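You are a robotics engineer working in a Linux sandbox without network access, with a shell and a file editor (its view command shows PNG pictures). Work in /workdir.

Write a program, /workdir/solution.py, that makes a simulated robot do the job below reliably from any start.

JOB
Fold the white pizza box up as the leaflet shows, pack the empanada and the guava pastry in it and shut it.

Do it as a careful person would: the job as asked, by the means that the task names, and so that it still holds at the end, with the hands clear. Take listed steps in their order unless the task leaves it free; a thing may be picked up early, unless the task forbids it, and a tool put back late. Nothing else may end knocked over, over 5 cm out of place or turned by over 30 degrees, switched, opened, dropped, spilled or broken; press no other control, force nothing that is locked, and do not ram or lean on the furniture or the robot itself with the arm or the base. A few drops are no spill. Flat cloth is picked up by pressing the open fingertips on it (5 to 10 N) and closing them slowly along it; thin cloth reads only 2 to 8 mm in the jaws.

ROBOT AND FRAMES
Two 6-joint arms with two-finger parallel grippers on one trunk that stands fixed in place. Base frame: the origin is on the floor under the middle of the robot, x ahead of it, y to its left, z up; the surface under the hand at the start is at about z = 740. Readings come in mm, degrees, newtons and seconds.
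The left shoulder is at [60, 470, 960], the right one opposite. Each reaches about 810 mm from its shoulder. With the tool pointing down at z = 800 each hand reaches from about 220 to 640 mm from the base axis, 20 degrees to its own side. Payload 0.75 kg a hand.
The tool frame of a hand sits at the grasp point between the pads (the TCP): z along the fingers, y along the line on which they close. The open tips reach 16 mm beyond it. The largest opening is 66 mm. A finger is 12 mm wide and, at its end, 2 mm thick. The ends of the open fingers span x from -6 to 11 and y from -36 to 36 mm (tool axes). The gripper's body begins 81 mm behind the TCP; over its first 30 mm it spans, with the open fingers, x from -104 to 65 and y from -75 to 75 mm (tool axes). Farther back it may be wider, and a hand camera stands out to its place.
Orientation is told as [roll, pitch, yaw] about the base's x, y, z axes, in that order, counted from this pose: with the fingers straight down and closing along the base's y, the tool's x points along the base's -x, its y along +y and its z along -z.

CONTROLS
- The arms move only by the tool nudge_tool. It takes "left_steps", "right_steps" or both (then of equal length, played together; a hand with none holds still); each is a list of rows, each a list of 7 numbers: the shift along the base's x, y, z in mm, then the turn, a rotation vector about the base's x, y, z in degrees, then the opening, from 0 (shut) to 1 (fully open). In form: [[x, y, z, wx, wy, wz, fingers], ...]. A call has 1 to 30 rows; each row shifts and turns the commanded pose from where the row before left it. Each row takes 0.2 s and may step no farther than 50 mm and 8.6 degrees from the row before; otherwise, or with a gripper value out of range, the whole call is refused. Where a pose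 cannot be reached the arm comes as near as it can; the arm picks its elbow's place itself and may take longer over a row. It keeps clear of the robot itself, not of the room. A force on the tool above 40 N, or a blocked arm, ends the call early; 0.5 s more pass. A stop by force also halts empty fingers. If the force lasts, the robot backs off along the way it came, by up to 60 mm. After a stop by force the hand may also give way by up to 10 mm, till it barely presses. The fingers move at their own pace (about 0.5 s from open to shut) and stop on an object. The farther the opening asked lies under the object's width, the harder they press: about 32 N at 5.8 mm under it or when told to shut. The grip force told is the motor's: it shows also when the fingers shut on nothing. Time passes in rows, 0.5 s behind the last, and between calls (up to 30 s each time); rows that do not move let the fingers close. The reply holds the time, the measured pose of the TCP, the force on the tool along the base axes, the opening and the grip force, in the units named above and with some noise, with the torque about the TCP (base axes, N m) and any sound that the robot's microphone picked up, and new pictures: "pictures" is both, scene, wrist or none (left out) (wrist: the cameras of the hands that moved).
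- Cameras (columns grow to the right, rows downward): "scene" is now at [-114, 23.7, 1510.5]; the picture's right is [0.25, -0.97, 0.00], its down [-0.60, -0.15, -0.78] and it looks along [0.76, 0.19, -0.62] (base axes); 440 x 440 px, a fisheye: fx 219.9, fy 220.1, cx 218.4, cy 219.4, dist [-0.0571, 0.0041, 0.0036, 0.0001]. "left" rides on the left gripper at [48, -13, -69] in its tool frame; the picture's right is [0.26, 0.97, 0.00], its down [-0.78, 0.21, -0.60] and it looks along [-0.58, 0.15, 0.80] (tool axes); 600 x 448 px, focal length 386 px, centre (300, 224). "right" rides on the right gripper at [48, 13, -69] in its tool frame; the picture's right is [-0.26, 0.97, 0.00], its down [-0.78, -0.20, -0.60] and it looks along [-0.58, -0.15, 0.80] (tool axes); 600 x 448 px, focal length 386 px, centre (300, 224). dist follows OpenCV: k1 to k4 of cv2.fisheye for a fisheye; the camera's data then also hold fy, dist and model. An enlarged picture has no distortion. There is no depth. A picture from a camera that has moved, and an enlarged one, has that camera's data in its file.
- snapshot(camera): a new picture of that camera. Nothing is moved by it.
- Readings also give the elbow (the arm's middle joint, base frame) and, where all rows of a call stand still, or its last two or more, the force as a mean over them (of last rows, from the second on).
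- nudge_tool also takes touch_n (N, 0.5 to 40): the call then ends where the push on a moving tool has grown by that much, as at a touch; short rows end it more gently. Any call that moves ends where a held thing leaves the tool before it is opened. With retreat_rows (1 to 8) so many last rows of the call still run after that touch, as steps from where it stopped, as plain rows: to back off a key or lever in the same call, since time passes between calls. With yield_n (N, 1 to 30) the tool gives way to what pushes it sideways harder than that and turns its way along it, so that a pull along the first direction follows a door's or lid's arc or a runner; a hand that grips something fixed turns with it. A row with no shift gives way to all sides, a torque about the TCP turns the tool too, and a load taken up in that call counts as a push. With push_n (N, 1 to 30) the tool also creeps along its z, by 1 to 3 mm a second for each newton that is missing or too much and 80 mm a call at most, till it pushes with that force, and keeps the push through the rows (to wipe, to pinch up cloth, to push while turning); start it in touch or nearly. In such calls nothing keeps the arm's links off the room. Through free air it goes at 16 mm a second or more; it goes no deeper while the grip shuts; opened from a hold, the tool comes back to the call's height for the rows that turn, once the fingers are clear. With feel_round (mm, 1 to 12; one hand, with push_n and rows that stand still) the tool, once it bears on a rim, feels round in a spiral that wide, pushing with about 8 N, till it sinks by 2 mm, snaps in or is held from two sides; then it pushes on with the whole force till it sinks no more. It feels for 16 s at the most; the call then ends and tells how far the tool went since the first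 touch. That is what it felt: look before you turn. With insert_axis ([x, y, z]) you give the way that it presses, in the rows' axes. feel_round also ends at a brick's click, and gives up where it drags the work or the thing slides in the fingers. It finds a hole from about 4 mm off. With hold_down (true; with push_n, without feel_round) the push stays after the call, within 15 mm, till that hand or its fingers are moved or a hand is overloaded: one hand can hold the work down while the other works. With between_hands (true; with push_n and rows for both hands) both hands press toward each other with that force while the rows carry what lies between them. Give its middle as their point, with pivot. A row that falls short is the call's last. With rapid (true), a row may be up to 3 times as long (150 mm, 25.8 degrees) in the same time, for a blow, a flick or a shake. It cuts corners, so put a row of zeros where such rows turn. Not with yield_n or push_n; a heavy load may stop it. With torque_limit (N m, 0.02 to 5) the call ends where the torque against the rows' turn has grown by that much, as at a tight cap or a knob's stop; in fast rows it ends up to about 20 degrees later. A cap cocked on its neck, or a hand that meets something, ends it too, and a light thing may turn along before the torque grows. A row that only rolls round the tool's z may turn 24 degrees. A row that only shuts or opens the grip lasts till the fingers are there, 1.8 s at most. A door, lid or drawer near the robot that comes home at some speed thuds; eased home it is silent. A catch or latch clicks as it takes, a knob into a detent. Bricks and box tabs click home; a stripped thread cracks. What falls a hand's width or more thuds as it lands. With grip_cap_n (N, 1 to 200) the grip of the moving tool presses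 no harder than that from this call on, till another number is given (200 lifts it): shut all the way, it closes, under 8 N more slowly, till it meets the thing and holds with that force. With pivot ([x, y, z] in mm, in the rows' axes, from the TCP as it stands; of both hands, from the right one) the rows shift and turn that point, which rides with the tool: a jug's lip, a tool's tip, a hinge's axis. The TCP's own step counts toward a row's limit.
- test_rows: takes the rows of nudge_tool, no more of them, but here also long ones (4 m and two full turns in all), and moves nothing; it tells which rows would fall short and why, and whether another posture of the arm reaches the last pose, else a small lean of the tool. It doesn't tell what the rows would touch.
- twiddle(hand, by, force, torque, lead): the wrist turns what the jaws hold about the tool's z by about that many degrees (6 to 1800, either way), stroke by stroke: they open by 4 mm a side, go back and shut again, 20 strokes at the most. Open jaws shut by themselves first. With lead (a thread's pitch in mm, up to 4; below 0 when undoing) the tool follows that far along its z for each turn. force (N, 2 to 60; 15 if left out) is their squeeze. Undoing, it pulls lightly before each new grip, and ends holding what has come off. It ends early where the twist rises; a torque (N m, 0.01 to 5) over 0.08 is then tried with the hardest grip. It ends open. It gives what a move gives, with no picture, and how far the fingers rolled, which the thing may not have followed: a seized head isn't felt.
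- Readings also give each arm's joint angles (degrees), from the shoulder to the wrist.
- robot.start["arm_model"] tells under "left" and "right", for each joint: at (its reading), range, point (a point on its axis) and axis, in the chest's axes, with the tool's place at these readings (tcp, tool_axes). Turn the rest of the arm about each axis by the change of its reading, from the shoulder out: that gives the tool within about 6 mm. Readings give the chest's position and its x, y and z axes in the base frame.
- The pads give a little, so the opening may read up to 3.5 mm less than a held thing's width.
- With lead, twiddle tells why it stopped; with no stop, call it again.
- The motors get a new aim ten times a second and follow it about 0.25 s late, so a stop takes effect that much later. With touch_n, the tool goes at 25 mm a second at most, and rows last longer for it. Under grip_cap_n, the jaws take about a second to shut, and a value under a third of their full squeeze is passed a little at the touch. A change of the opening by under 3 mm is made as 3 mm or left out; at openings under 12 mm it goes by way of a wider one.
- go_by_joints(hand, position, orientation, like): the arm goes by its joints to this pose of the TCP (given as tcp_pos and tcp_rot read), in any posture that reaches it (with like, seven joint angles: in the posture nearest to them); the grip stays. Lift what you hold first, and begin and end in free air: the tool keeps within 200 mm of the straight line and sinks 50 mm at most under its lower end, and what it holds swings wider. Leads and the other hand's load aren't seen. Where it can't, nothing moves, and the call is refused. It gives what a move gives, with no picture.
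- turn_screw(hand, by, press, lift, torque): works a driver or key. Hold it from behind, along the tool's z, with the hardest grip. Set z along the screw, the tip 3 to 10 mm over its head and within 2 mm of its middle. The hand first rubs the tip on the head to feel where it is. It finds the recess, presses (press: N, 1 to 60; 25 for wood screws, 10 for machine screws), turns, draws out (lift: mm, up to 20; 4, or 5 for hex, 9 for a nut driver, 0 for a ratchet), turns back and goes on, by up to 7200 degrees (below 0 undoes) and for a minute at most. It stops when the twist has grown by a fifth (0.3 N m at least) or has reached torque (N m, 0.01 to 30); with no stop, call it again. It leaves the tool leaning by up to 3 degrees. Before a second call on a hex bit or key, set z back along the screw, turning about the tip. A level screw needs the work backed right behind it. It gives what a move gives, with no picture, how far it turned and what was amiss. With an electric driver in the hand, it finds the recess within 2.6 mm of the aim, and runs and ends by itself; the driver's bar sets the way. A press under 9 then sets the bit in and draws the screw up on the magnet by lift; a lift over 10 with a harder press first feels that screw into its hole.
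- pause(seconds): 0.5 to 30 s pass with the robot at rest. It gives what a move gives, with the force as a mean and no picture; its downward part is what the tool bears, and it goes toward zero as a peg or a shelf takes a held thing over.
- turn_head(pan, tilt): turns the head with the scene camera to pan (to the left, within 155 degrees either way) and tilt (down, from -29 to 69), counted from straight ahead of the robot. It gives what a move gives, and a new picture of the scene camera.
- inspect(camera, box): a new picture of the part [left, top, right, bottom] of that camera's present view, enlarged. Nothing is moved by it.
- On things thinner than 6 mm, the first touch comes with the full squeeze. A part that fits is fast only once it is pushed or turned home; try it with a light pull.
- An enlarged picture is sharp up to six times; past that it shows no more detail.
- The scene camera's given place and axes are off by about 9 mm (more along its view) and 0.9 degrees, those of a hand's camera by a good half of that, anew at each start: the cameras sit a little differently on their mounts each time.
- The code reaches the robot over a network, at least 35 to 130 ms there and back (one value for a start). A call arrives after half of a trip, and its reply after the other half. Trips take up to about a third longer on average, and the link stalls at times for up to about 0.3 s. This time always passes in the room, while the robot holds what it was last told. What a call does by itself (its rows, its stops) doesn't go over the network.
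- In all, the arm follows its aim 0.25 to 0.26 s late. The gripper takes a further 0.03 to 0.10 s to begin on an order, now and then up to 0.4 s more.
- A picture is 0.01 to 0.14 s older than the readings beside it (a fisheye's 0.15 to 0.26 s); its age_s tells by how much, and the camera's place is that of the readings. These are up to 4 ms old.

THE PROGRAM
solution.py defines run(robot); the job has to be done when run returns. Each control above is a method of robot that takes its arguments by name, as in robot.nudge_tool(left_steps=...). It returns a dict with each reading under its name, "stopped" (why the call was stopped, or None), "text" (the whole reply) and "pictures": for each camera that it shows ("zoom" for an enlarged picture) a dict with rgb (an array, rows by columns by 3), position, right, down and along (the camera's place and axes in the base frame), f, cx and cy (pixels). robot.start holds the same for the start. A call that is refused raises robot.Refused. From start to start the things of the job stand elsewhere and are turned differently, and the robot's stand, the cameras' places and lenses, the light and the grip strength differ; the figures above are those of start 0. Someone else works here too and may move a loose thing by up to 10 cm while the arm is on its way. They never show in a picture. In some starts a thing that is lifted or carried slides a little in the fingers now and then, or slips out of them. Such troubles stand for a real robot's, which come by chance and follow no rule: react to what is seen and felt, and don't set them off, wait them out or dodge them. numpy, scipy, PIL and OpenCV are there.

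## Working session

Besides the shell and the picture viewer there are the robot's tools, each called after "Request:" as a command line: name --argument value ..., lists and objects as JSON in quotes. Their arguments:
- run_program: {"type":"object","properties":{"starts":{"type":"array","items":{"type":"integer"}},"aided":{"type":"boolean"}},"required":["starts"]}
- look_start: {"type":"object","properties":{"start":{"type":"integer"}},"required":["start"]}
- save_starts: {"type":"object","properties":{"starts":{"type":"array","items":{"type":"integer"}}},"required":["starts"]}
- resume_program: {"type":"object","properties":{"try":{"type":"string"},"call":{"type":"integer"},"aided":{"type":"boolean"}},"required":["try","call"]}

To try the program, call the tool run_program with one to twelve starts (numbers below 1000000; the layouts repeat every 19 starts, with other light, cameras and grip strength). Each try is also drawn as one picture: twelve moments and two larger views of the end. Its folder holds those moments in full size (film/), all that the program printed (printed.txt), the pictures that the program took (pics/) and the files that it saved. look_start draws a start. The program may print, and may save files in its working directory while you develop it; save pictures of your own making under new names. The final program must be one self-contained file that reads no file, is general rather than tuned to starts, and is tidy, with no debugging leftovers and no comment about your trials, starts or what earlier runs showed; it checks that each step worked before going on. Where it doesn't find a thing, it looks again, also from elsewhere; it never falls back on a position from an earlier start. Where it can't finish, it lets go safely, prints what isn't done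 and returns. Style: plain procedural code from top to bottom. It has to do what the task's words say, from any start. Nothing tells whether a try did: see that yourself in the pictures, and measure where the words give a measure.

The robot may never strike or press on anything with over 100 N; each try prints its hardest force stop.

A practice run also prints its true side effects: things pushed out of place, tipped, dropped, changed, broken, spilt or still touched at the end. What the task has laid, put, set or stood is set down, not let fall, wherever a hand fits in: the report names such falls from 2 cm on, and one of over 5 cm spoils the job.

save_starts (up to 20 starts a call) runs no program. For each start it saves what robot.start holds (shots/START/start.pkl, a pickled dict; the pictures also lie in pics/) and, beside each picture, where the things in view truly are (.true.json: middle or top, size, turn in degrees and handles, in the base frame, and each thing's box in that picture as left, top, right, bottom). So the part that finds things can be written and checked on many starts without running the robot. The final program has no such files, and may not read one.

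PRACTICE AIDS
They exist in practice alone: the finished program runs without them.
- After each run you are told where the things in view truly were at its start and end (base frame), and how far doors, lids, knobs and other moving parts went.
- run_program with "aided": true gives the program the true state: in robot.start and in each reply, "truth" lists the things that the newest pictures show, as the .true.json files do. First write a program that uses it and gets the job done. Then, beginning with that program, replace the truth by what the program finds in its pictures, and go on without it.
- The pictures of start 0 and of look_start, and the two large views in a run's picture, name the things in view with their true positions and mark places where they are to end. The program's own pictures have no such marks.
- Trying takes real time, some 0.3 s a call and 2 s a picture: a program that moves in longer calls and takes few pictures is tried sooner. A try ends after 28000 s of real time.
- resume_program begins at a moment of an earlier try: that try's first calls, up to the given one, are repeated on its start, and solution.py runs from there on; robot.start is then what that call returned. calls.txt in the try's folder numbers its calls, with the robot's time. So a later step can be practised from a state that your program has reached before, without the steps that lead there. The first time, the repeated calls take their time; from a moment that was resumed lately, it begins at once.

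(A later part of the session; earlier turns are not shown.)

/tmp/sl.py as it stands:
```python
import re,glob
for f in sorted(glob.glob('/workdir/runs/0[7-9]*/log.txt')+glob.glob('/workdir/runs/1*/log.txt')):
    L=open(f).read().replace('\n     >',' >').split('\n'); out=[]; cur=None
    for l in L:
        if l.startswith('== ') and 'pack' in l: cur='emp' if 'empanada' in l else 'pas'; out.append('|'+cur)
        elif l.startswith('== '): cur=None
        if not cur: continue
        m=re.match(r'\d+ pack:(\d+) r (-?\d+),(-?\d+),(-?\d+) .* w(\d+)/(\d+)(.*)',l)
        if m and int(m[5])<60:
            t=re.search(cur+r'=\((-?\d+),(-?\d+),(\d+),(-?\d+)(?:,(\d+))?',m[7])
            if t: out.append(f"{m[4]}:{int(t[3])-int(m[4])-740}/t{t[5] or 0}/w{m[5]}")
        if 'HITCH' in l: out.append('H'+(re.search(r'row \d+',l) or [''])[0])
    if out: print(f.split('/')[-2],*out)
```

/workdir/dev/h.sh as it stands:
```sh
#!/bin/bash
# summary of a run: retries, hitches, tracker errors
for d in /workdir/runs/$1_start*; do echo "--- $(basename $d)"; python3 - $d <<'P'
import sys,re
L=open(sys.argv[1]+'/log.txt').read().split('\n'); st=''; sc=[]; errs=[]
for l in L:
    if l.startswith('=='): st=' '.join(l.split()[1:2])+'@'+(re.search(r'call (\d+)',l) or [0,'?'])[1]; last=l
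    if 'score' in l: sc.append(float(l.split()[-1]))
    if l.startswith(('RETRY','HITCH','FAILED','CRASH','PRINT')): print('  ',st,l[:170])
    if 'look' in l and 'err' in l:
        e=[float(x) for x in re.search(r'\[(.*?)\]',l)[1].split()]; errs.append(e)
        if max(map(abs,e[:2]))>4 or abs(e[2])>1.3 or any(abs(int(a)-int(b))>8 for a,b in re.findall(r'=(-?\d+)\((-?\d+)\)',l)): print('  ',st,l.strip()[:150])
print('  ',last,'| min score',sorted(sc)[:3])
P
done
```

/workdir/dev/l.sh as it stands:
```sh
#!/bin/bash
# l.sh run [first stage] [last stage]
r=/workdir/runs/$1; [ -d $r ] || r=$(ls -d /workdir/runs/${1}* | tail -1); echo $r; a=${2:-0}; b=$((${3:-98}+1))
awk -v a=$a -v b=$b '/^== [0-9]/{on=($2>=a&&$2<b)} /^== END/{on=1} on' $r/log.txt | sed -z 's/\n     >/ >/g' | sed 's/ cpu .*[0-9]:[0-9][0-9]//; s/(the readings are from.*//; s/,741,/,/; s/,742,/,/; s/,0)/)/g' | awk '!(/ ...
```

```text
truly, at the end (base frame, mm): white pizza box middle [332.0, 72.0, 741.0], turned -3.0 degrees; white pizza box inside top [333.0, 74.0, 743.0], turned -3.0 degrees; guava pastry middle [365.0, 71.0, 754.0], turned -94.0 degrees; small baking sheet middle [363.0, -182.0, 744.0], turned -89.0 degrees; white pizza box back wall middle [337.0, 159.0, 766.0], turned to 87.4 degrees (shut 90.0, open 0.0); white pizza box left back ear middle [282.0, 158.0, 766.0], turned to 89.4 degrees (shut 90.0, open 0.0); white pizza box right back ear middle [392.0, 152.0, 766.0], turned to 90.2 degrees (shut 90.0, open 0.0); white pizza box lid middle [333.0, 79.0, 789.0], turned to 92.6 degrees (shut 90.0, open 0.0); white pizza box left lid wing middle [255.0, 80.0, 771.0], turned to 87.8 degrees (shut 90.0, open 0.0); white pizza box right lid wing middle [409.0, 72.0, 771.0], turned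 to 90.1 degrees (shut 90.0, open 0.0); white pizza box left side middle [251.0, 76.0, 766.0], turned to 89.6 degrees (shut 90.0, open 0.0); white pizza box right side middle [414.0, 67.0, 766.0], turned to 89.6 degrees (shut 90.0, open 0.0); sauce lid middle [430.0, 702.0, 754.0], turned -90.0 degrees; white pizza box wall top middle [328.0, -12.0, 790.0], turned to 89.6 degrees (shut 90.0, open 0.0); white pizza box front wall middle [328.0, -15.0, 766.0], turned to 89.4 degrees (shut 90.0, open 0.0); white pizza box right front ear middle [380.0, -14.0, 766.0], turned to 89.6 degrees (shut 90.0, open 0.0)
truly, parts that move: white pizza box left front ear turns from 90 (shut) to 0 (open) degrees: -0 at the start, -28.5 to 141.2 on the way, 89.6 at the end; white pizza box left side turns from 90 (shut) to 0 (open) degrees: 0 at the start, 0 to 146.9 on the way, 89.6 at the end; white pizza box front wall turns from 90 (shut) to 0 (open) degrees: -0 at the start, -0.1 to 90.7 on the way, 89.4 at the end; white pizza box wall top turns from 90 (shut) to 0 (open) degrees: -0 at the start, -0 to 97.4 on the way, 89.6 at the end; white pizza box inner wall turns from 90 (shut) to 0 (open) degrees: 0 at the start, 0 to 110.9 on the way, 89.5 at the end; white pizza box left back ear turns from 90 (shut) to 0 (open) degrees: 0 at the start, -28.4 to 142.7 on the way, 89.4 at the end; white pizza box back wall turns from 90 (shut) to 0 (open) degrees: -0 at the start, -0.7 to 90.5 on the way, 87.4 at the end; white pizza box right front ear turns from 90 (shut) to 0 (open) degrees: -0 at the start, -12.5 to 142.2 on the way, 89.6 at the end

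start 144: the program ran to its end; ended at 648 s after 301 calls; force stops 0; side effects: none; picture: runs/107_start144/film.png
truly, at the start (base frame, mm): white pizza box middle [260.0, 144.0, 741.0], turned -3.0 degrees; empanada middle [298.0, -145.0, 755.0], turned -84.0 degrees; white pizza box inside top [260.0, 145.0, 743.0], turned -3.0 degrees; guava pastry middle [398.0, -146.0, 755.0], turned -94.0 degrees; small baking sheet middle [348.0, -146.0, 744.0], turned -90.0 degrees; white pizza box right side middle [366.0, 139.0, 741.0], turned to 0.0 degrees (shut 90.0, open 0.0); white pizza box right front ear middle [360.0, 26.0, 741.0], turned to -0.0 degrees (shut 90.0, open 0.0); white pizza box inner wall middle [253.0, -21.0, 741.0], turned to 0.0 degrees (shut 90.0, open 0.0); white pizza box front wall middle [255.0, 33.0, 741.0], turned to -0.0 degrees (shut 90.0, open 0.0); white pizza box wall top middle [254.0, 6.0, 741.0], turned to -0.0 degrees (shut 90.0, open 0.0); white pizza box right back ear middle [370.0, 249.0, 741.0], turned to 0.0 degrees (shut 90.0, open 0.0); white pizza box back wall middle [265.0, 254.0, 741.0], turned to -0.0 degrees (shut 90.0, open 0.0); pizza box leaflet middle [613.0, 124.0, 873.0], turned -87.0 degrees; white pizza box right lid wing middle [365.0, 358.0, 741.0], turned to 0.0 degrees (shut 90.0, open 0.0); white pizza box lid middle [270.0, 360.0, 741.0], turned to 0.0 degrees (shut 90.0, open 0.0); white pizza box lid flap middle [274.0, 460.0, 741.0], turned to 0.0 degrees (shut 90.0, open 0.0)
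truly, at the end (base frame, mm): white pizza box middle [330.0, 72.0, 741.0], turned -2.0 degrees; empanada middle [299.0, 70.0, 754.0], turned -93.0 degrees; white pizza box inside top [330.0, 73.0, 743.0], turned -2.0 degrees; guava pastry middle [360.0, 69.0, 754.0], turned -93.0 degrees; white pizza box back wall middle [333.0, 159.0, 766.0], turned to 87.3 degrees (shut 90.0, open 0.0); small baking sheet middle [348.0, -145.0, 744.0], turned -90.0 degrees; white pizza box left back ear middle [278.0, 157.0, 766.0], turned to 89.4 degrees (shut 90.0, open 0.0); white pizza box right back ear middle [387.0, 153.0, 766.0], turned to 89.4 degrees (shut 90.0, open 0.0); white pizza box lid middle [330.0, 79.0, 789.0], turned to 92.7 degrees (shut 90.0, open 0.0); white pizza box left lid wing middle [253.0, 79.0, 771.0], turned to 89.1 degrees (shut 90.0, open 0.0); white pizza box right lid wing middle [407.0, 73.0, 771.0], turned to 88.1 degrees (shut 90.0, open 0.0); white pizza box left side middle [248.0, 75.0, 766.0], turned to 89.6 degrees (shut 90.0, open 0.0); white pizza box right side middle [411.0, 68.0, 766.0], turned to 89.6 degrees (shut 90.0, open 0.0); white pizza box wall top middle [326.0, -12.0, 790.0], turned to 80.7 degrees (shut 90.0, open 0.0); white pizza box front wall middle [326.0, -15.0, 766.0], turned to 89.5 degrees (shut 90.0, open 0.0); white pizza box right front ear middle [379.0, -14.0, 766.0], turned to 89.6 degrees (shut 90.0, open 0.0)
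truly, parts that move: white pizza box right side turns from 90 (shut) to 0 (open) degrees: 0 at the start, 0 to 142 on the way, 89.6 at the end; white pizza box right front ear turns from 90 (shut) to 0 (open) degrees: -0 at the start, -16.3 to 142.2 on the way, 89.6 at the end; white pizza box inner wall turns from 90 (shut) to 0 (open) degrees: 0 at the start, 0 to 110.8 on the way, 98.3 at the end; white pizza box front wall turns from 90 (shut) to 0 (open) degrees: -0 at the start, -0.1 to 90.6 on the way, 89.5 at the end; white pizza box wall top turns from 90 (shut) to 0 (open) degrees: -0 at the start, -0 to 98.8 on the way, 80.7 at the end; white pizza box right back ear turns from 90 (shut) to 0 (open) degrees: 0 at the start, -16.3 to 153.1 on the way, 89.4 at the end; white pizza box back wall turns from 90 (shut) to 0 (open) degrees: -0 at the start, -0.4 to 90.5 on the way, 87.3 at the end; white pizza box right lid wing turns from 90 (shut) to 0 (open) degrees: 0 at the start, 0 to 149.1 on the way, 88.1 at the end

start 145: the program ran to its end; ended at 640 s after 290 calls; force stops 0; side effects: none; picture: runs/107_start145/film.png
truly, at the start (base frame, mm): white pizza box middle [401.0, 3.0, 741.0], turned -3.0 degrees; empanada middle [391.0, -322.0, 755.0], turned -77.0 degrees; white pizza box inside top [401.0, 4.0, 743.0], turned -3.0 degrees; guava pastry middle [490.0, -311.0, 755.0], turned -87.0 degrees; white pizza box left side middle [295.0, 9.0, 741.0], turned to 0.0 degrees (shut 90.0, open 0.0); white pizza box left front ear middle [289.0, -103.0, 741.0], turned to -0.0 degrees (shut 90.0, open 0.0); white pizza box left back ear middle [302.0, 119.0, 741.0], turned to 0.0 degrees (shut 90.0, open 0.0);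 white pizza box front wall middle [394.0, -108.0, 741.0], turned to -0.0 degrees (shut 90.0, open 0.0); white pizza box wall top middle [393.0, -135.0, 741.0], turned to -0.0 degrees (shut 90.0, open 0.0); white pizza box back wall middle [407.0, 113.0, 741.0], turned to -0.0 degrees (shut 90.0, open 0.0); white pizza box inner wall middle [391.0, -162.0, 741.0], turned to 0.0 degrees (shut 90.0, open 0.0); white pizza box right side middle [506.0, -4.0, 741.0], turned to 0.0 degrees (shut 90.0, open 0.0); white pizza box right front ear middle [500.0, -116.0, 741.0], turned to -0.0 degrees (shut 90.0, open 0.0); white pizza box left lid wing middle [318.0, 227.0, 741.0], turned to 0.0 degrees (shut 90.0, open 0.0); small baking sheet middle [441.0, -317.0, 744.0], turned -83.0 degrees; white pizza box right back ear middle [513.0, 107.0, 741.0], turned to 0.0 degrees (shut 90.0, open 0.0)
truly, at the end (base frame, mm): white pizza box middle [324.0, 76.0, 741.0], turned 1.0 degrees; white pizza box inside top [324.0, 78.0, 743.0], turned 1.0 degrees; guava pastry middle [355.0, 74.0, 754.0], turned -89.0 degrees; small baking sheet middle [447.0, -314.0, 744.0], turned -84.0 degrees; white pizza box back wall middle [322.0, 164.0, 766.0], turned to 87.4 degrees (shut 90.0, open 0.0); white pizza box right back ear middle [377.0, 161.0, 766.0], turned to 89.4 degrees (shut 90.0, open 0.0); white pizza box left back ear middle [267.0, 159.0, 766.0], turned to 89.4 degrees (shut 90.0, open 0.0); white pizza box lid middle [324.0, 83.0, 789.0], turned to 93.0 degrees (shut 90.0, open 0.0); carrier lid middle [305.0, 660.0, 748.0], turned -90.0 degrees; white pizza box right lid wing middle [401.0, 82.0, 770.0], turned to 88.0 degrees (shut 90.0, open 0.0); white pizza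 box right side middle [405.0, 78.0, 766.0], turned to 89.6 degrees (shut 90.0, open 0.0); drying board middle [485.0, 640.0, 751.0], turned -90.0 degrees; white pizza box left lid wing middle [247.0, 79.0, 770.0], turned to 89.8 degrees (shut 90.0, open 0.0); white pizza box left side middle [242.0, 75.0, 766.0], turned to 89.6 degrees (shut 90.0, open 0.0); sauce tub middle [480.0, 678.0, 763.0], turned -90.0 degrees; white pizza box wall top middle [325.0, -7.0, 790.0], turned to 81.1 degrees (shut 90.0, open 0.0)
truly, parts that move: white pizza box left side turns from 90 (shut) to 0 (open) degrees: 0 at the start, 0 to 146.5 on the way, 89.6 at the end; white pizza box left front ear turns from 90 (shut) to 0 (open) degrees: -0 at the start, -27.9 to 144.9 on the way, 89.6 at the end; white pizza box left back ear turns from 90 (shut) to 0 (open) degrees: 0 at the start, -27.9 to 150 on the way, 89.4 at the end; white pizza box front wall turns from 90 (shut) to 0 (open) degrees: -0 at the start, -0.1 to 90.6 on the way, 89.5 at the end; white pizza box wall top turns from 90 (shut) to 0 (open) degrees: -0 at the start, -0 to 97.7 on the way, 81.1 at the end; white pizza box back wall turns from 90 (shut) to 0 (open) degrees: -0 at the start, -0.5 to 90.6 on the way, 87.4 at the end; white pizza box inner wall turns from 90 (shut) to 0 (open) degrees: 0 at the start, 0 to 110.5 on the way, 97.9 at the end; white pizza box right side turns from 90 (shut) to 0 (open) degrees: 0 at the start, 0 to 141.4 on the way, 89.6 at the end

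start 146: the program ran to its end; ended at 717 s after 337 calls; force stops 2, the hardest at 40 N; side effects: none; picture: runs/107_start146/film.png
truly, at the start (base frame, mm): white pizza box middle [297.0, 134.0, 741.0], turned 18.0 degrees; empanada middle [475.0, -210.0, 755.0], turned -72.0 degrees; white pizza box inside top [297.0, 136.0, 743.0], turned 18.0 degrees; guava pastry middle [573.0, -189.0, 755.0], turned -82.0 degrees; white pizza box right side middle [398.0, 166.0, 741.0], turned to 0.0 degrees (shut 90.0, open 0.0); white pizza box right back ear middle [364.0, 271.0, 741.0], turned to 0.0 degrees (shut 90.0, open 0.0); white pizza box back wall middle [263.0, 239.0, 741.0], turned to -0.0 degrees (shut 90.0, open 0.0); white pizza box right front ear middle [432.0, 59.0, 741.0], turned to -0.0 degrees (shut 90.0, open 0.0); white pizza box front wall middle [331.0, 29.0, 741.0], turned to -0.0 degrees (shut 90.0, open 0.0); white pizza box wall top middle [340.0, 2.0, 741.0], turned to -0.0 degrees (shut 90.0, open 0.0); white pizza box left side middle [197.0, 102.0, 741.0], turned to 0.0 degrees (shut 90.0, open 0.0); white pizza box inner wall middle [348.0, -23.0, 741.0], turned to 0.0 degrees (shut 90.0, open 0.0); white pizza box right lid wing middle [321.0, 372.0, 741.0], turned to 0.0 degrees (shut 90.0, open 0.0); pizza box leaflet middle [660.0, 212.0, 873.0], turned -84.0 degrees; white pizza box lid middle [231.0, 340.0, 741.0], turned to -0.0 degrees (shut 90.0, open 0.0); white pizza box left front ear middle [231.0, -5.0, 741.0], turned to -0.0 degrees (shut 90.0, open 0.0)
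truly, at the end (base frame, mm): white pizza box middle [320.0, 72.0, 741.0], turned -1.0 degrees; empanada middle [289.0, 76.0, 754.0], turned -91.0 degrees; white pizza box inside top [320.0, 74.0, 743.0], turned -1.0 degrees; guava pastry middle [351.0, 78.0, 754.0], turned -92.0 degrees; white pizza box back wall middle [322.0, 160.0, 766.0], turned to 87.5 degrees (shut 90.0, open 0.0); white pizza box left back ear middle [268.0, 157.0, 766.0], turned to 89.4 degrees (shut 90.0, open 0.0); white pizza box right back ear middle [377.0, 154.0, 766.0], turned to 90.2 degrees (shut 90.0, open 0.0); small baking sheet middle [525.0, -199.0, 744.0], turned -78.0 degrees; white pizza box lid middle [320.0, 79.0, 789.0], turned to 93.1 degrees (shut 90.0, open 0.0); white pizza box left lid wing middle [243.0, 78.0, 770.0], turned to 87.8 degrees (shut 90.0, open 0.0); white pizza box right lid wing middle [397.0, 74.0, 770.0], turned to 89.4 degrees (shut 90.0, open 0.0); white pizza box left side middle [238.0, 74.0, 766.0], turned to 89.6 degrees (shut 90.0, open 0.0); white pizza box right side middle [402.0, 70.0, 766.0], turned to 89.6 degrees (shut 90.0, open 0.0); white pizza box wall top middle [318.0, -11.0, 790.0], turned to 80.5 degrees (shut 90.0, open 0.0); white pizza box front wall middle [318.0, -14.0, 766.0], turned to 89.5 degrees (shut 90.0, open 0.0); sauce lid middle [430.0, 702.0, 754.0], turned -90.0 degrees
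truly, parts that move: white pizza box right side turns from 90 (shut) to 0 (open) degrees: 0 at the start, 0 to 143.3 on the way, 89.6 at the end; white pizza box right back ear turns from 90 (shut) to 0 (open) degrees: 0 at the start, -19.8 to 153.7 on the way, 90.2 at the end; white pizza box back wall turns from 90 (shut) to 0 (open) degrees: -0 at the start, -0.6 to 90.5 on the way, 87.5 at the end; white pizza box right front ear turns from 90 (shut) to 0 (open) degrees: -0 at the start, -19.9 to 140.9 on the way, 89.6 at the end; white pizza box front wall turns from 90 (shut) to 0 (open) degrees: -0 at the start, -0.2 to 90.5 on the way, 89.5 at the end; white pizza box wall top turns from 90 (shut) to 0 (open) degrees: -0 at the start, -0 to 97.8 on the way, 80.5 at the end; white pizza box left side turns from 90 (shut) to 0 (open) degrees: 0 at the start, 0 to 147.1 on the way, 89.6 at the end; white pizza box inner wall turns from 90 (shut) to 0 (open) degrees: 0 at the start, 0 to 111.1 on the way, 98.5 at the end

start 147: the program ran to its end; ended at 622 s after 288 calls; force stops 0; side effects: none; picture: runs/107_start147/film.png
truly, at the start (base frame, mm): white pizza box middle [499.0, 170.0, 741.0], turned -13.0 degrees; empanada middle [415.0, -122.0, 755.0], turned -108.0 degrees; white pizza box inside top [500.0, 172.0, 743.0], turned -13.0 degrees; guava pastry middle [506.0, -162.0, 755.0], turned -118.0 degrees; small baking sheet middle [460.0, -142.0, 744.0], turned -114.0 degrees; white pizza box inner wall middle [461.0, 9.0, 741.0], turned to 0.0 degrees (shut 90.0, open 0.0); white pizza box left front ear middle [371.0, 85.0, 741.0], turned to -0.0 degrees (shut 90.0, open 0.0); white pizza box wall top middle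 [468.0, 36.0, 741.0], turned to -0.0 degrees (shut 90.0, open 0.0); white pizza box front wall middle [474.0, 62.0, 741.0], turned to -0.0 degrees (shut 90.0, open 0.0); white pizza box left side middle [397.0, 194.0, 741.0], turned to 0.0 degrees (shut 90.0, open 0.0); white pizza box left back ear middle [422.0, 302.0, 741.0], turned to 0.0 degrees (shut 90.0, open 0.0); white pizza box right front ear middle [576.0, 36.0, 741.0], turned to -0.0 degrees (shut 90.0, open 0.0); white pizza box back wall middle [525.0, 278.0, 741.0], turned to -0.0 degrees (shut 90.0, open 0.0); white pizza box left lid wing middle [457.0, 406.0, 741.0], turned to 0.0 degrees (shut 90.0, open 0.0)
truly, at the end (base frame, mm): white pizza box middle [326.0, 78.0, 741.0], turned 0.0 degrees; empanada middle [293.0, 74.0, 754.0], turned -92.0 degrees; white pizza box inside top [326.0, 80.0, 743.0], turned 0.0 degrees; guava pastry middle [357.0, 74.0, 754.0], turned -91.0 degrees; white pizza box back wall middle [327.0, 166.0, 766.0], turned to 87.3 degrees (shut 90.0, open 0.0); white pizza box right back ear middle [381.0, 161.0, 766.0], turned to 89.4 degrees (shut 90.0, open 0.0); white pizza box left back ear middle [272.0, 162.0, 766.0], turned to 89.4 degrees (shut 90.0, open 0.0); small baking sheet middle [466.0, -152.0, 744.0], turned -109.0 degrees; white pizza box lid middle [326.0, 85.0, 790.0], turned to 92.5 degrees (shut 90.0, open 0.0); white pizza box right lid wing middle [404.0, 82.0, 771.0], turned to 88.2 degrees (shut 90.0, open 0.0); white pizza box left lid wing middle [249.0, 83.0, 771.0], turned to 89.6 degrees (shut 90.0, open 0.0); white pizza box right side middle [408.0, 78.0, 766.0], turned to 89.5 degrees (shut 90.0, open 0.0); white pizza box left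 side middle [244.0, 79.0, 766.0], turned to 89.4 degrees (shut 90.0, open 0.0); white pizza box wall top middle [326.0, -5.0, 790.0], turned to 82.0 degrees (shut 90.0, open 0.0); white pizza box front wall middle [326.0, -9.0, 766.0], turned to 89.5 degrees (shut 90.0, open 0.0); white pizza box right front ear middle [378.0, -6.0, 766.0], turned to 89.6 degrees (shut 90.0, open 0.0)
truly, parts that move: white pizza box inner wall turns from 90 (shut) to 0 (open) degrees: 0 at the start, 0 to 111.1 on the way, 97.1 at the end; white pizza box left front ear turns from 90 (shut) to 0 (open) degrees: -0 at the start, -39.5 to 142.6 on the way, 89.6 at the end; white pizza box wall top turns from 90 (shut) to 0 (open) degrees: -0 at the start, -0.6 to 97.9 on the way, 82 at the end; white pizza box front wall turns from 90 (shut) to 0 (open) degrees: -0 at the start, -0.2 to 90.9 on the way, 89.5 at the end; white pizza box left side turns from 90 (shut) to 0 (open) degrees: 0 at the start, 0 to 149.5 on the way, 89.4 at the end; white pizza box left back ear turns from 90 (shut) to 0 (open) degrees: 0 at the start, -39.5 to 149.7 on the way, 89.4 at the end; white pizza box right front ear turns from 90 (shut) to 0 (open) degrees: -0 at the start, -8.1 to 139 on the way, 89.6 at the end; white pizza box back wall turns from 90 (shut) to 0 (open) degrees: -0 at the start, -0.1 to 90.6 on the way, 87.3 at the end

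start 134: the program ran to its end; ended at 628 s after 286 calls; force stops 0; side effects: none; picture: runs/107_start134/film.png
truly, at the start (base frame, mm): white pizza box middle [360.0, 139.0, 742.0], turned 0.0 degrees; empanada middle [306.0, -127.0, 755.0], turned -86.0 degrees; white pizza box inside top [360.0, 140.0, 743.0], turned 0.0 degrees; guava pastry middle [406.0, -131.0, 755.0], turned -96.0 degrees; white pizza box back wall middle [359.0, 249.0, 741.0], turned to 0.0 degrees (shut 90.0, open 0.0); white pizza box right back ear middle [465.0, 249.0, 742.0], turned to 0.0 degrees (shut 90.0, open 0.0); white pizza box left back ear middle [254.0, 248.0, 741.0], turned to 0.0 degrees (shut 90.0, open 0.0); white pizza box right side middle [465.0, 139.0, 742.0], turned to -0.0 degrees (shut 90.0, open 0.0); white pizza box left side middle [254.0, 138.0, 742.0], turned to -0.0 degrees (shut 90.0, open 0.0); white pizza box lid middle [359.0, 355.0, 741.0], turned to 0.0 degrees (shut 90.0, open 0.0); white pizza box right lid wing middle [454.0, 358.0, 741.0], turned to 0.0 degrees (shut 90.0, open 0.0); white pizza box left lid wing middle [263.0, 358.0, 742.0], turned to 0.0 degrees (shut 90.0, open 0.0); white pizza box front wall middle [360.0, 28.0, 742.0], turned to -0.0 degrees (shut 90.0, open 0.0); white pizza box wall top middle [360.0, 0.0, 742.0], turned to -0.0 degrees (shut 90.0, open 0.0); white pizza box right front ear middle [466.0, 27.0, 742.0], turned to -0.0 degrees (shut 90.0, open 0.0); white pizza box left front ear middle [255.0, 26.0, 742.0], turned to 0.0 degrees (shut 90.0, open 0.0)
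truly, at the end (base frame, mm): white pizza box middle [326.0, 76.0, 741.0], turned -1.0 degrees; empanada middle [294.0, 74.0, 754.0], turned -92.0 degrees; white pizza box inside top [326.0, 78.0, 743.0], turned -1.0 degrees; guava pastry middle [357.0, 73.0, 754.0], turned -92.0 degrees; white pizza box back wall middle [328.0, 164.0, 766.0], turned to 87.5 degrees (shut 90.0, open 0.0); white pizza box right back ear middle [383.0, 158.0, 766.0], turned to 90.0 degrees (shut 90.0, open 0.0); white pizza box left back ear middle [273.0, 161.0, 766.0], turned to 89.4 degrees (shut 90.0, open 0.0); small baking sheet middle [354.0, -127.0, 744.0], turned -92.0 degrees; white pizza box lid middle [326.0, 83.0, 789.0], turned to 93.0 degrees (shut 90.0, open 0.0); white pizza box right lid wing middle [404.0, 79.0, 770.0], turned to 87.9 degrees (shut 90.0, open 0.0); white pizza box left lid wing middle [249.0, 82.0, 770.0], turned to 87.8 degrees (shut 90.0, open 0.0); white pizza box right side middle [408.0, 75.0, 766.0], turned to 89.6 degrees (shut 90.0, open 0.0); white pizza box left side middle [245.0, 78.0, 766.0], turned to 89.6 degrees (shut 90.0, open 0.0); white pizza box wall top middle [325.0, -7.0, 790.0], turned to 86.1 degrees (shut 90.0, open 0.0); pizza box leaflet middle [679.0, 229.0, 873.0], turned -95.0 degrees; white pizza box front wall middle [325.0, -10.0, 766.0], turned to 89.4 degrees (shut 90.0, open 0.0)
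truly, parts that move: white pizza box back wall turns from 90 (shut) to 0 (open) degrees: 0 at the start, -0.3 to 90.6 on the way, 87.5 at the end; white pizza box right back ear turns from 90 (shut) to 0 (open) degrees: 0 at the start, -14.3 to 155.5 on the way, 90 at the end; white pizza box left back ear turns from 90 (shut) to 0 (open) degrees: 0 at the start, -26.8 to 146 on the way, 89.4 at the end; white pizza box right side turns from 90 (shut) to 0 (open) degrees: -0 at the start, -0 to 141.4 on the way, 89.6 at the end; white pizza box left side turns from 90 (shut) to 0 (open) degrees: -0 at the start, -0 to 145.8 on the way, 89.6 at the end; white pizza box lid turns from 90 (shut) to 0 (open) degrees: 0 at the start, -0.2 to 93 on the way, 93 at the end; white pizza box right lid wing turns from 90 (shut) to 0 (open) degrees: 0 at the start, 0 to 148.8 on the way, 87.9 at the end; white pizza box left lid wing turns from 90 (shut) to 0 (open) degrees: 0 at the start, 0 to 148 on the way, 87.8 at the end

start 136: the program ran to its end; ended at 650 s after 302 calls; force stops 0; side effects: none; picture: runs/107_start136/film.png
truly, at the start (base frame, mm): white pizza box middle [281.0, 93.0, 741.0], turned -1.0 degrees; empanada middle [441.0, -219.0, 755.0], turned 102.0 degrees; white pizza box inside top [281.0, 94.0, 743.0], turned -1.0 degrees; guava pastry middle [342.0, -230.0, 755.0], turned 92.0 degrees; white pizza box back wall middle [282.0, 204.0, 741.0], turned to -0.0 degrees (shut 90.0, open 0.0); small baking sheet middle [392.0, -224.0, 744.0], turned 96.0 degrees; white pizza box right side middle [386.0, 91.0, 741.0], turned to 0.0 degrees (shut 90.0, open 0.0); white pizza box inner wall middle [278.0, -72.0,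 741.0], turned to 0.0 degrees (shut 90.0, open 0.0); white pizza box front wall middle [279.0, -18.0, 741.0], turned to -0.0 degrees (shut 90.0, open 0.0); white pizza box wall top middle [278.0, -45.0, 741.0], turned to -0.0 degrees (shut 90.0, open 0.0); white pizza box right back ear middle [388.0, 201.0, 741.0], turned to 0.0 degrees (shut 90.0, open 0.0); white pizza box right front ear middle [384.0, -21.0, 741.0], turned to -0.0 degrees (shut 90.0, open 0.0); white pizza box lid middle [284.0, 309.0, 741.0], turned to 0.0 degrees (shut 90.0, open 0.0); white pizza box left lid wing middle [189.0, 314.0, 741.0], turned to 0.0 degrees (shut 90.0, open 0.0); white pizza box right lid wing middle [380.0, 311.0, 741.0], turned to 0.0 degrees (shut 90.0, open 0.0); pizza box leaflet middle [627.0, 37.0, 873.0], turned -91.0 degrees
truly, at the end (base frame, mm): white pizza box middle [338.0, 67.0, 741.0], turned 0.0 degrees; empanada middle [370.0, 65.0, 754.0], turned 90.0 degrees; white pizza box inside top [338.0, 69.0, 743.0], turned 0.0 degrees; small baking sheet middle [394.0, -223.0, 744.0], turned 96.0 degrees; white pizza box back wall middle [338.0, 154.0, 766.0], turned to 88.6 degrees (shut 90.0, open 0.0); white pizza box right back ear middle [393.0, 150.0, 766.0], turned to 91.1 degrees (shut 90.0, open 0.0); white pizza box left back ear middle [284.0, 151.0, 766.0], turned to 89.5 degrees (shut 90.0, open 0.0); white pizza box lid middle [338.0, 73.0, 786.0], turned to 93.7 degrees (shut 90.0, open 0.0); white pizza box right lid wing middle [416.0, 71.0, 768.0], turned to 88.3 degrees (shut 90.0, open 0.0); white pizza box left lid wing middle [261.0, 71.0, 768.0], turned to 87.8 degrees (shut 90.0, open 0.0); white pizza box right side middle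 [420.0, 67.0, 766.0], turned to 89.6 degrees (shut 90.0, open 0.0); sauce lid middle [380.0, 702.0, 754.0], turned -90.0 degrees; white pizza box left side middle [257.0, 67.0, 766.0], turned to 89.6 degrees (shut 90.0, open 0.0); white pizza box wall top middle [338.0, -16.0, 790.0], turned to 80.6 degrees (shut 90.0, open 0.0); white pizza box front wall middle [338.0, -20.0, 766.0], turned to 89.5 degrees (shut 90.0, open 0.0); white pizza box left front ear middle [286.0, -16.0, 766.0], turned to 89.6 degrees (shut 90.0, open 0.0)
truly, parts that move: white pizza box back wall turns from 90 (shut) to 0 (open) degrees: -0 at the start, -1.3 to 90.5 on the way, 88.6 at the end; white pizza box right side turns from 90 (shut) to 0 (open) degrees: 0 at the start, 0 to 141.4 on the way, 89.6 at the end; white pizza box inner wall turns from 90 (shut) to 0 (open) degrees: 0 at the start, 0 to 110.5 on the way, 98.4 at the end; white pizza box front wall turns from 90 (shut) to 0 (open) degrees: -0 at the start, -0.1 to 90.5 on the way, 89.5 at the end; white pizza box wall top turns from 90 (shut) to 0 (open) degrees: -0 at the start, -0 to 97.7 on the way, 80.6 at the end; white pizza box right back ear turns from 90 (shut) to 0 (open) degrees: 0 at the start, -14.3 to 156.5 on the way, 91.1 at the end; white pizza box right front ear turns from 90 (shut) to 0 (open) degrees: -0 at the start, -14.3 to 142.9 on the way, 89.6 at the end; white pizza box lid turns from 90 (shut) to 0 (open) degrees: 0 at the start, -0.4 to 93.7 on the way, 93.7 at the end
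```

```bash
cd /workdir; dev/h.sh 107; python3 /tmp/sl.py | grep ^107
```

```text
--- 107_start133
   19@275 look is_shut:4 err [1.5 5.5 0.3] LID=87(94) BW=94(88)
   == END call 295 t 651.20 07:55:01 | min score [0.16, 0.19, 0.21]
--- 107_start134
   19@262 look shut_lid:25 err [ 0.9 -0.6  0.8] LBE=77(89)
   19@262 look is_shut:4 err [0.7 0.3 0.5] LBE=80(89) LW=79(88)
   == END call 286 t 627.80 07:55:25 | min score [0.2, 0.2, 0.23]
--- 107_start136
   == END call 302 t 649.80 07:55:13 | min score [0.2, 0.21, 0.21]
--- 107_start138
   17@248 HITCH pack the empanada pack:34 stopped in row 1 (right hand): the held thing left the tool; the commanded pose is now the measured one
   17@248 RETRY pack the empanada
   18@283 HITCH pack the guava pastry pack:18 the pastry has been moved
   18@283 RETRY pack the guava pastry
   18@283 RETRY pack the guava pastry
   18@283 HITCH pack the guava pastry pack:24 the pastry is not in the jaws
   18@283 RETRY pack the guava pastry
   == END call 365 t 748.80 07:57:36 | min score [0.21, 0.21, 0.21]
--- 107_start139
   6@95 look fold_back_ea:11 err [ 0.2  0.4 -0.2] RFE=92(82)
   7@102 look look_again:2 err [ 0.3 -0.3  0.1] RFE=93(82)
   8@116 look look_again:2 err [ 0.6 -0.  -0.2] RFE=92(82)
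   8@116 look crease_ridge:18 err [ 0.4  0.2 -0.2] RFE=92(82)
   9@130 look look_again:2 err [ 0.8  0.6 -0.2] RFE=91(82)
   12@189 HITCH loosen the lid loosen_lid:7 stopped in row 2 (right hand): the force on the tool passed its limit at 40 N (the readings are from after the stop); the commanded pose
   12@189 RETRY loosen the lid
   12@189 HITCH loosen the lid loosen_lid:7 stopped in row 2 (right hand): the force on the tool passed its limit at 40 N (the readings are from after the stop); the commanded pose
   12@189 RETRY loosen the lid
   == END call 320 t 690.10 07:56:06 | min score [0.19, 0.2, 0.2]
--- 107_start140
   19@277 look is_shut:4 err [0.3 0.  0.1] LW=79(88)
   == END call 297 t 657.90 07:54:53 | min score [0.17, 0.23, 0.23]
--- 107_start141
   11@187 look slide:11 err [1.  0.  0.3] LBE=64(55)
   11@187 look look_again:2 err [1.1 0.  0.2] LBE=64(55)
   19@282 look is_shut:4 err [1.2 6.1 0.1] LID=86(93) BW=95(87)
   == END call 302 t 646.70 07:55:20 | min score [0.2, 0.21, 0.21]
--- 107_start142
   == END call 290 t 627.10 07:54:57 | min score [0.17, 0.18, 0.2]
--- 107_start144
   18@252 HITCH pack the guava pastry pack:18 the pastry has been moved
   18@252 RETRY pack the guava pastry
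   == END call 301 t 648.20 07:54:46 | min score [0.17, 0.18, 0.19]
--- 107_start145
   == END call 290 t 640.20 07:55:02 | min score [0.23, 0.24, 0.24]
--- 107_start146
   12@195 HITCH loosen the lid loosen_lid:7 stopped in row 2 (right hand): the force on the tool passed its limit at 40 N (the readings are from after the stop); the commanded pose
   12@195 RETRY loosen the lid
   12@195 HITCH loosen the lid loosen_lid:7 stopped in row 2 (right hand): the force on the tool passed its limit at 40 N (the readings are from after the stop); the commanded pose
   12@195 RETRY loosen the lid
   12@195 look dev_run:10 err [0.2 0.9 0.1] LW=9(0)
   12@195 look slide:11 err [0.7 0.7 0.7] LW=9(0)
   19@317 look is_shut:4 err [0.1 1.4 0. ] LBE=82(89) LW=79(88)
   == END call 337 t 716.30 07:56:09 | min score [0.16, 0.2, 0.22]
--- 107_start147
   == END call 288 t 622.00 07:54:35 | min score [0.17, 0.18, 0.19]
107_start133 |emp 3:12/t0/w55 40:12/t0/w55 58:13/t1/w55 1:13/t1/w55 |pas 39:13/t1/w45 60:14/t1/w45 0:15/t1/w45
107_start134 |emp 6:9/t0/w55 39:10/t1/w54 59:10/t1/w54 4:10/t0/w54 |pas 6:9/t0/w46 38:10/t1/w45 61:10/t0/w45 4:11/t1/w45
107_start136 |emp 3:12/t0/w55 39:12/t0/w55 59:12/t0/w55 2:12/t0/w55 |pas 4:11/t0/w50 40:11/t1/w44 59:12/t0/w44 2:12/t0/w44
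107_start138 |emp 10:5/t0/w55 39:-24/t0/w53 Hrow 1 40:5/t1/w54 60:6/t1/w55 7:7/t0/w55 |pas H 43:-18/t18/w42 H 9:6/t0/w54 43:7/t0/w44 61:7/t1/w44 7:7/t0/w44
107_start139 |emp 42:10/t0/w54 61:11/t0/w54 3:11/t0/w54 |pas 41:11/t0/w45 61:11/t0/w45 3:12/t0/w45
107_start140 |emp 5:10/t0/w54 35:11/t1/w54 60:10/t1/w54 4:10/t0/w54 |pas 36:11/t0/w46 58:12/t0/w46 3:12/t0/w46 3:11/t0/w56
107_start141 |emp 2:13/t0/w55 40:12/t0/w55 58:12/t0/w55 2:12/t0/w55 |pas 3:12/t0/w46 39:12/t0/w45 60:12/t0/w45 2:12/t0/w45 2:12/t0/w55 57:-43/t0/w55
107_start142 |emp 41:11/t0/w54 58:11/t1/w54 3:11/t0/w54 |pas 3:13/t0/w48 39:13/t0/w45 59:12/t1/w45 2:12/t0/w45 2:12/t0/w55
107_start144 |emp 4:11/t0/w55 42:10/t0/w54 59:12/t1/w54 2:12/t0/w54 |pas H 44:11/t1/w45 59:12/t0/w45 2:13/t0/w45
107_start145 |emp 5:10/t0/w55 40:10/t0/w55 56:10/t1/w55 3:11/t0/w55 |pas 40:11/t0/w45 56:12/t1/w44 3:11/t0/w44
107_start146 |emp 38:13/t0/w54 60:12/t0/w54 2:12/t0/w54 |pas 37:15/t1/w46 60:13/t0/w46 1:14/t0/w45
107_start147 |emp 7:8/t0/w55 40:9/t0/w54 61:9/t1/w54 6:9/t0/w54 |pas 39:8/t1/w46 61:9/t1/w45 5:9/t0/w45
```

```bash
cd /workdir; dev/l.sh 107_start138 17 18 | cut -c1-170
```

```text
/workdir/runs/107_start138
== 17 pack the empanada call 248 t 549.10
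250 pack:10 r 139,-345,127 e 0,-2,-3 F -9,-3,0 w66/0
empanada [ 457.4 -177.5  103. ] (([ 456.3, -167.3,  100.6]), 0.6742253556317301)
251 pack:17 r 120,-250,56 e -0,-2,-1 F -9,-6,2 w66/0
252 pack:18 r 119,-250,31 e -1,-2,-2 F 1,0,3 w66/0
   lies 0.99 0.09
253 pack:21 r 121,-249,11 e 1,-1,-2 F -3,-2,4 w66/0
254 pack:23 r 122,-247,10 e 2,0,6 F -9,-8,19 w66/1
255 pack:24 r 121,-246,10 e 1,1,6 F -3,-2,16 w55/5 > emp=(462,-178,755,101) pas=(369,-186,755,91)
256 pack:26 r 119,-248,39 e -1,-1,-2 F -1,1,-5 w53/0 > emp=(458,-181,755,101)
   look pack:26 err [ 2.2  0.4 -0. ]
258 pack:34 r 118,-246,43 e 0,0,0 F -3,-0,1 w33/0
HITCH pack the empanada pack:34 stopped in row 1 (right hand): the held thing left the tool; the commanded pose is now the measured one
RETRY pack the empanada
   seen [331.8  78.2   1.2] FW=90 WT=90 BW=10 LID=22 FLAP=71 LS=90 LBE=88 LFE=90 LW=91 RS=90 RBE=89 RFE=90 RW=89
   look dev_run:10 err [2.4 0.6 0.1]
269 pack:10 r 133,-345,127 e -0,-1,-2 F -9,-4,0 w66/0
empanada [ 452.1 -178.2  103. ] (([ 451.4, -168.4,  100.1]), 0.8155909801898696)
270 pack:17 r 113,-249,55 e -1,-0,-1 F -7,-5,2 w66/0
271 pack:18 r 113,-249,31 e -1,0,-2 F 1,0,3 w66/0
   lies 0.98 0.08
272 pack:21 r 115,-249,12 e 0,-0,-2 F -4,-2,3 w66/0
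273 pack:23 r 116,-248,9 e 1,1,6 F -12,-9,19 w66/1
274 pack:24 r 116,-247,10 e 1,2,6 F -8,-4,16 w60/4 > emp=(459,-179,755,102) pas=(372,-184,755,91)
275 pack:26 r 114,-249,40 e -0,-0,-2 F -1,-1,-6 w54/6 > emp=(457,-181,785,101,1)
   look pack:26 err [2.1 0.4 0.1]
277 pack:34 r 33,0,60 e -0,-2,-4 F -10,-16,1 w55/6 > emp=(370,67,806,91,1)
278 pack:35 r 33,3,7 e -0,1,3 F -1,-4,10 w55/5 > BW=9 box=(339,78,1) emp=(370,69,754,92)
279 pack:37 r 33,4,11 e -0,2,5 F 4,7,-0 w63/0 > box=(341,77,2) emp=(372,69,754,92)
280 pack:38 r 33,2,60 e -0,0,-2 F -0,-0,-5 w63/0
281 pack:39 r -14,-447,154 e 0,1,0 F 8,2,-3 w63/0
   look pack:39 err [2.3 0.3 0.3]
{'empanada': (([363.7,  70.4,  91.4]), 0.879172830951394)}
   lies 0.95 0.05
== 18 pack the guava pastry call 283 t 604.30
285 pack:10 r 17,-347,130 e -1,0,1 F -8,-4,1 w65/0
pastry [ 368.  -181.    91.7] (([ 366.8, -176.3,   91.3]), 0.49351119090726076)
286 pack:17 r 18,-256,57 e -1,-1,1 F -5,-5,2 w65/0
287 pack:18 r 18,-256,33 e -0,-0,-1 F -1,1,3 w65/0
   lies 1.00 0.37
HITCH pack the guava pastry pack:18 the pastry has been moved
RETRY pack the guava pastry
   seen [335.5  77.6   2.8] FW=90 WT=90 BW=10 LID=21 FLAP=70 LS=90 LBE=84 LFE=90 LW=91 RS=90 RBE=89 RFE=90 RW=89
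   look dev_run:10 err [2.  0.  0.4]
298 pack:10 r 18,-346,129 e -1,1,-0 F -8,-4,-0 w65/0
pastry [ 367.9 -181.1   92.1] (([ 366.3, -176.6,   91.5]), 0.3726664407293354)
299 pack:17 r 18,-256,57 e -0,-0,1 F -5,-5,2 w65/0
300 pack:18 r 19,-256,31 e 0,-0,-3 F 3,1,4 w65/0
   lies 1.00 0.38
301 pack:21 r 18,-257,12 e -0,-1,-1 F -3,-1,4 w65/0
302 pack:23 r 20,-254,9 e 1,1,5 F -3,-5,21 w66/2 > pas=(373,-182,755,91)
303 pack:24 r 19,-254,9 e 1,2,5 F -4,-5,15 w60/4
304 pack:26 r 20,-254,43 e 1,1,2 F 0,1,-6 w42/0 > pas=(374,-181,765,91,18) > pas=(379,-181,755,92)
   look pack:26 err [2.  0.  0.4]
306 pack:34 r -34,-1,61 e -0,-3,-3 F -7,-14,1 w0/20
307 pack:35 r -34,2,7 e 0,0,2 F -2,-2,9 w0/20
308 pack:37 r -34,2,7 e -0,-0,1 F 8,13,-2 w10/0
309 pack:38 r -33,1,60 e 1,-1,-2 F -0,0,-5 w10/0
310 pack:39 r -31,-446,155 e 0,1,1 F 9,3,-2 w10/0
   look pack:39 err [ 2.  -0.1  0.4]
{'empanada': (([363.6,  70.8,  91.4]), 0.9150253804655595)}
   lies 0.04 0.26
RETRY pack the guava pastry
   seen [335.6  78.4   2.7] FW=90 WT=90 BW=9 LID=22 FLAP=71 LS=90 LBE=87 LFE=90 LW=91 RS=90 RBE=89 RFE=90 RW=89
   look dev_run:10 err [2.2 0.3 0.3]
315 pack:10 r 28,-345,129 e -0,1,-0 F -7,-3,0 w66/0
pastry [ 375.8 -178.4   92.7] (([ 374.3, -173.2,   91.5]), 0.521701346748903)
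316 pack:17 r 26,-254,56 e -1,-0,-0 F -7,-5,2 w66/0
317 pack:18 r 26,-254,31 e -1,-0,-3 F -1,-1,3 w66/0
   lies 1.00 0.38
318 pack:21 r 27,-254,13 e 0,-0,-1 F -1,-1,4 w66/0
319 pack:23 r 28,-253,9 e 1,1,5 F -2,-4,20 w66/1
320 pack:24 r 27,-252,9 e 1,1,5 F -8,-4,15 w63/4 > pas=(381,-180,755,92)
HITCH pack the guava pastry pack:24 the pastry is not in the jaws > pas=(379,-180,755,91)
325 let_go:7 r 28,-251,9 e 1,-1,0 F -2,-1,1 w66/0 > pas=(373,-180,755,91)
RETRY pack the guava pastry
   seen [335.6  78.3   2.8] FW=90 WT=90 BW=9 LID=21 FLAP=70 LS=90 LBE=84 LFE=90 LW=91 RS=90 RBE=89 RFE=90 RW=89
   look dev_run:10 err [2.2 0.3 0.3]
331 pack:10 r 22,-343,129 e 0,1,-0 F -8,-3,0 w66/0
pastry [ 369.6 -177.2   92.7] (([ 368.2, -172.1,   91.3]), 0.47929496853983683)
332 pack:17 r 21,-252,56 e 0,-0,-0 F -6,-4,2 w66/0
333 pack:18 r 21,-251,32 e 0,0,-1 F 1,1,4 w66/0
   lies 1.00 0.38
334 pack:21 r 21,-252,13 e 1,-0,-1 F 1,-0,3 w66/0
335 pack:23 r 21,-252,9 e 1,0,5 F -9,-7,20 w66/0
336 pack:24 r 21,-250,9 e 0,1,5 F -8,-4,15 w54/2 > pas=(373,-178,755,91)
337 pack:26 r 20,-253,43 e -0,-1,1 F -1,0,-7 w44/4 > pas=(373,-182,790,91)
   look pack:26 err [1.9 0.  0.4]
339 pack:34 r -35,-0,61 e -1,-2,-3 F -7,-13,0 w44/3 > pas=(306,68,808,93,1)
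340 pack:35 r -34,3,7 e -0,1,2 F -1,-2,10 w44/4 > pas=(306,71,754,92)
341 pack:37 r -34,1,7 e 0,-1,1 F -4,-5,-2 w55/0 > box=(337,77,1) emp=(368,69,754,91)
342 pack:38 r -34,1,60 e 0,-1,-2 F -0,-1,-5 w55/0
343 pack:39 r -30,-449,155 e 1,-1,1 F 7,3,-2 w55/0
   look pack:39 err [ 1.9 -0.1  0.5]
{'empanada': (([360.6,  71.2,  89. ]), 1.977377596677177)}
   lies 0.91 0.30
== END call 365 t 748.80 07:57:36
```

```bash
cd /workdir; dev/l.sh 107_start139 12 12 | cut -c1-150;  dev/l.sh 107_start146 12 12 | cut -c1-150 | head -30; dev/l.sh 107_start145 12 12 | cut -c1-150
```

```text
/workdir/runs/107_start139
== 12 loosen the lid call 189 t 408.00
190 touch_down:2 l -2,344,19 e -2,2,-1 F 2,-0,4 w66/0
191 touch_down:5 l -1,344,0 e -1,2,-0 F -3,3,13 w66/0
192 loosen_lid:7 l -1,335,1 e 0,0,0 F -2,2,0 w40/1
HITCH loosen the lid loosen_lid:7 stopped in row 2 (right hand): the force on the tool passed its limit at 40 N 
198 let_go:8 r -2,-39,57 e 0,-2,-3 F 6,10,-5 w0/0 > box=(327,85,0)
RETRY loosen the lid
   seen [333.2  83.6   0.8] FW=90 WT=90 LS=90 LBE=89 LFE=90 RS=90 RBE=91 RFE=90
   look dev_run:10 err [ 0.8  0.6 -0. ]
202 pin:4 r -1,-15,4 e -1,-1,1 F 1,-0,24 w0/0 > box=(328,87,0)
203 pin:5 r -1,-15,4 e -1,-1,1 F -0,-2,24 w0/0
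   look look_again:2 err [0.7 0.2 0.1]
205 touch_down:2 l -1,341,21 e -1,-1,1 F 2,-0,5 w66/0
206 touch_down:5 l -1,342,0 e -1,0,-0 F -2,-1,11 w66/0
207 loosen_lid:7 l 0,334,1 e 0,0,0 F -1,5,-3 w38/3 > box=(328,85,0)
HITCH loosen the lid loosen_lid:7 stopped in row 2 (right hand): the force on the tool passed its limit at 40 N 
RETRY loosen the lid
   seen [334.3  82.7   0.8] FW=90 WT=90 LS=90 LBE=88 LFE=90 RS=90 RBE=91 RFE=90
   look dev_run:10 err [ 0.8  0.4 -0. ]
217 pin:4 r 0,-15,4 e 0,-1,1 F -5,-8,24 w0/0
218 pin:5 r 0,-15,4 e 0,-1,1 F 1,0,22 w0/0
   look look_again:2 err [ 0.3 -0.6  0. ]
220 touch_down:2 l -0,342,22 e -0,0,2 F 3,0,4 w66/0
221 touch_down:5 l -0,342,1 e -0,0,0 F -0,-1,13 w66/0
222 loosen_lid:7 l 1,333,1 e 1,6,-1 F 2,11,-1 w36/5 > box=(329,83,0)
223 loosen_lid:9 l 1,275,142 e 1,1,4 F -1,4,-1 w35/1 > LID=43 FLAP=6
224 loosen_lid:10 l -1,351,26 e -1,-1,1 F -7,-2,4 w35/0 > LID=14 FLAP=1
225 loosen_lid:11 l -0,352,109 e -0,0,-1 F -1,-0,-7 w66/0
   seen [335.3  80.9   0.7] FW=90 WT=90 LID=12 LS=90 LBE=87 LFE=90 RS=90 RBE=90 RFE=90
   look loosen_lid:11 err [ 0.1 -0.6  0.1]
== END call 320 t 690.10 07:56:06
/workdir/runs/107_start146
== 12 loosen the lid call 195 t 418.40
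196 touch_down:2 l -2,343,18 e -2,1,-2 F 2,-1,4 w66/0
197 touch_down:5 l -1,343,-2 e -1,1,-3 F -0,-0,13 w66/0
198 loosen_lid:7 l -1,335,-2 e 0,0,0 F -1,1,0 w40/0 > box=(323,80,1)
HITCH loosen the lid loosen_lid:7 stopped in row 2 (right hand): the force on the tool passed its limit at 40 N 
204 let_go:8 r -1,-39,54 e 0,-2,-4 F 8,11,-4 w0/0 > box=(323,78,1)
RETRY loosen the lid
   seen [330.3  74.9   1. ] FW=90 WT=90 LS=90 LBE=88 LFE=90 LW=7 RS=90 RBE=90 RFE=90
   look dev_run:10 err [0.3 0.6 0.4] LW=7(0)
208 pin:4 r -2,-16,1 e -2,-2,-2 F -1,-1,23 w0/0 > box=(324,80,1)
209 pin:5 r -2,-16,1 e -2,-2,-2 F 0,-2,24 w0/0
   look look_again:2 err [0.4 0.6 0.2] LW=7(0)
211 touch_down:2 l 0,343,21 e 0,1,1 F 2,-1,5 w66/0
212 touch_down:5 l -1,342,-0 e -1,-0,-1 F 3,0,5 w66/0
213 touch_down:5 l -1,342,-2 e -1,0,-1 F 2,-0,7 w66/0
214 touch_down:5 l -1,342,-2 e -1,0,1 F -0,1,16 w66/0
215 loosen_lid:7 l -1,334,-2 e 0,0,0 F 3,3,6 w37/1 > box=(324,77,1)
HITCH loosen the lid loosen_lid:7 stopped in row 2 (right hand): the force on the tool passed its limit at 40 N 
216 let_go:7 l -1,329,-1 e -0,-6,1 F -3,-3,3 w66/0 > box=(324,74,1)
RETRY loosen the lid
   seen [330.7  69.5   1. ] FW=90 WT=90 LS=90 LBE=88 LFE=90 LW=9 RS=90 RBE=90 RFE=90
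   look dev_run:10 err [0.2 0.9 0.1] LW=9(0)
225 slide:9 l -3,178,-1 e -3,3,-3 F -1,1,6 w0/26
225 slide:9 r -1,-16,2 e -1,-2,-1 F -3,-4,14 w0/0
226 drag:9 l -2,177,-1 e 0,-1,-0 F 5,-10,2 w0/26
226 drag:9 r 0,-16,2 e 1,-1,0 F -7,-14,12 w0/0 > box=(324,82,1)
227 drag:12 l -4,185,-1 e 1,0,0 F 7,-8,2 w0/26
227 drag:12 r 0,-9,2 e 1,-0,0 F -8,-16,13 w0/0 > box=(324,89,2)
228 drag:13 l -4,183,-1 e -1,6,-0 F -6,12,17 w0/26
/workdir/runs/107_start145
== 12 loosen the lid call 187 t 392.00
188 touch_down:2 l -0,342,20 e -0,-0,-0 F 3,0,4 w66/0
189 touch_down:5 l -1,342,-1 e -1,-0,-1 F -0,1,19 w66/0
190 loosen_lid:7 l -1,335,-1 e -0,6,-1 F -0,11,4 w42/6
191 loosen_lid:9 l -1,276,137 e -1,0,0 F 1,0,-6 w40/1 > BW=17 LID=24 FLAP=3
192 loosen_lid:10 l 1,352,22 e 1,-0,-3 F -6,-2,4 w40/0 > BW=0 LID=6
193 loosen_lid:11 l -1,354,106 e -1,2,-4 F -2,-1,-6 w66/0
   seen [330.7  86.5   1.3] FW=90 WT=90 LID=5 LS=90 LBE=90 LFE=90 LW=7 RS=90 RBE=90 RFE=90
   look loosen_lid:11 err [ 0.  -0.9 -0.3]
== END call 290 t 640.20 07:55:02
```

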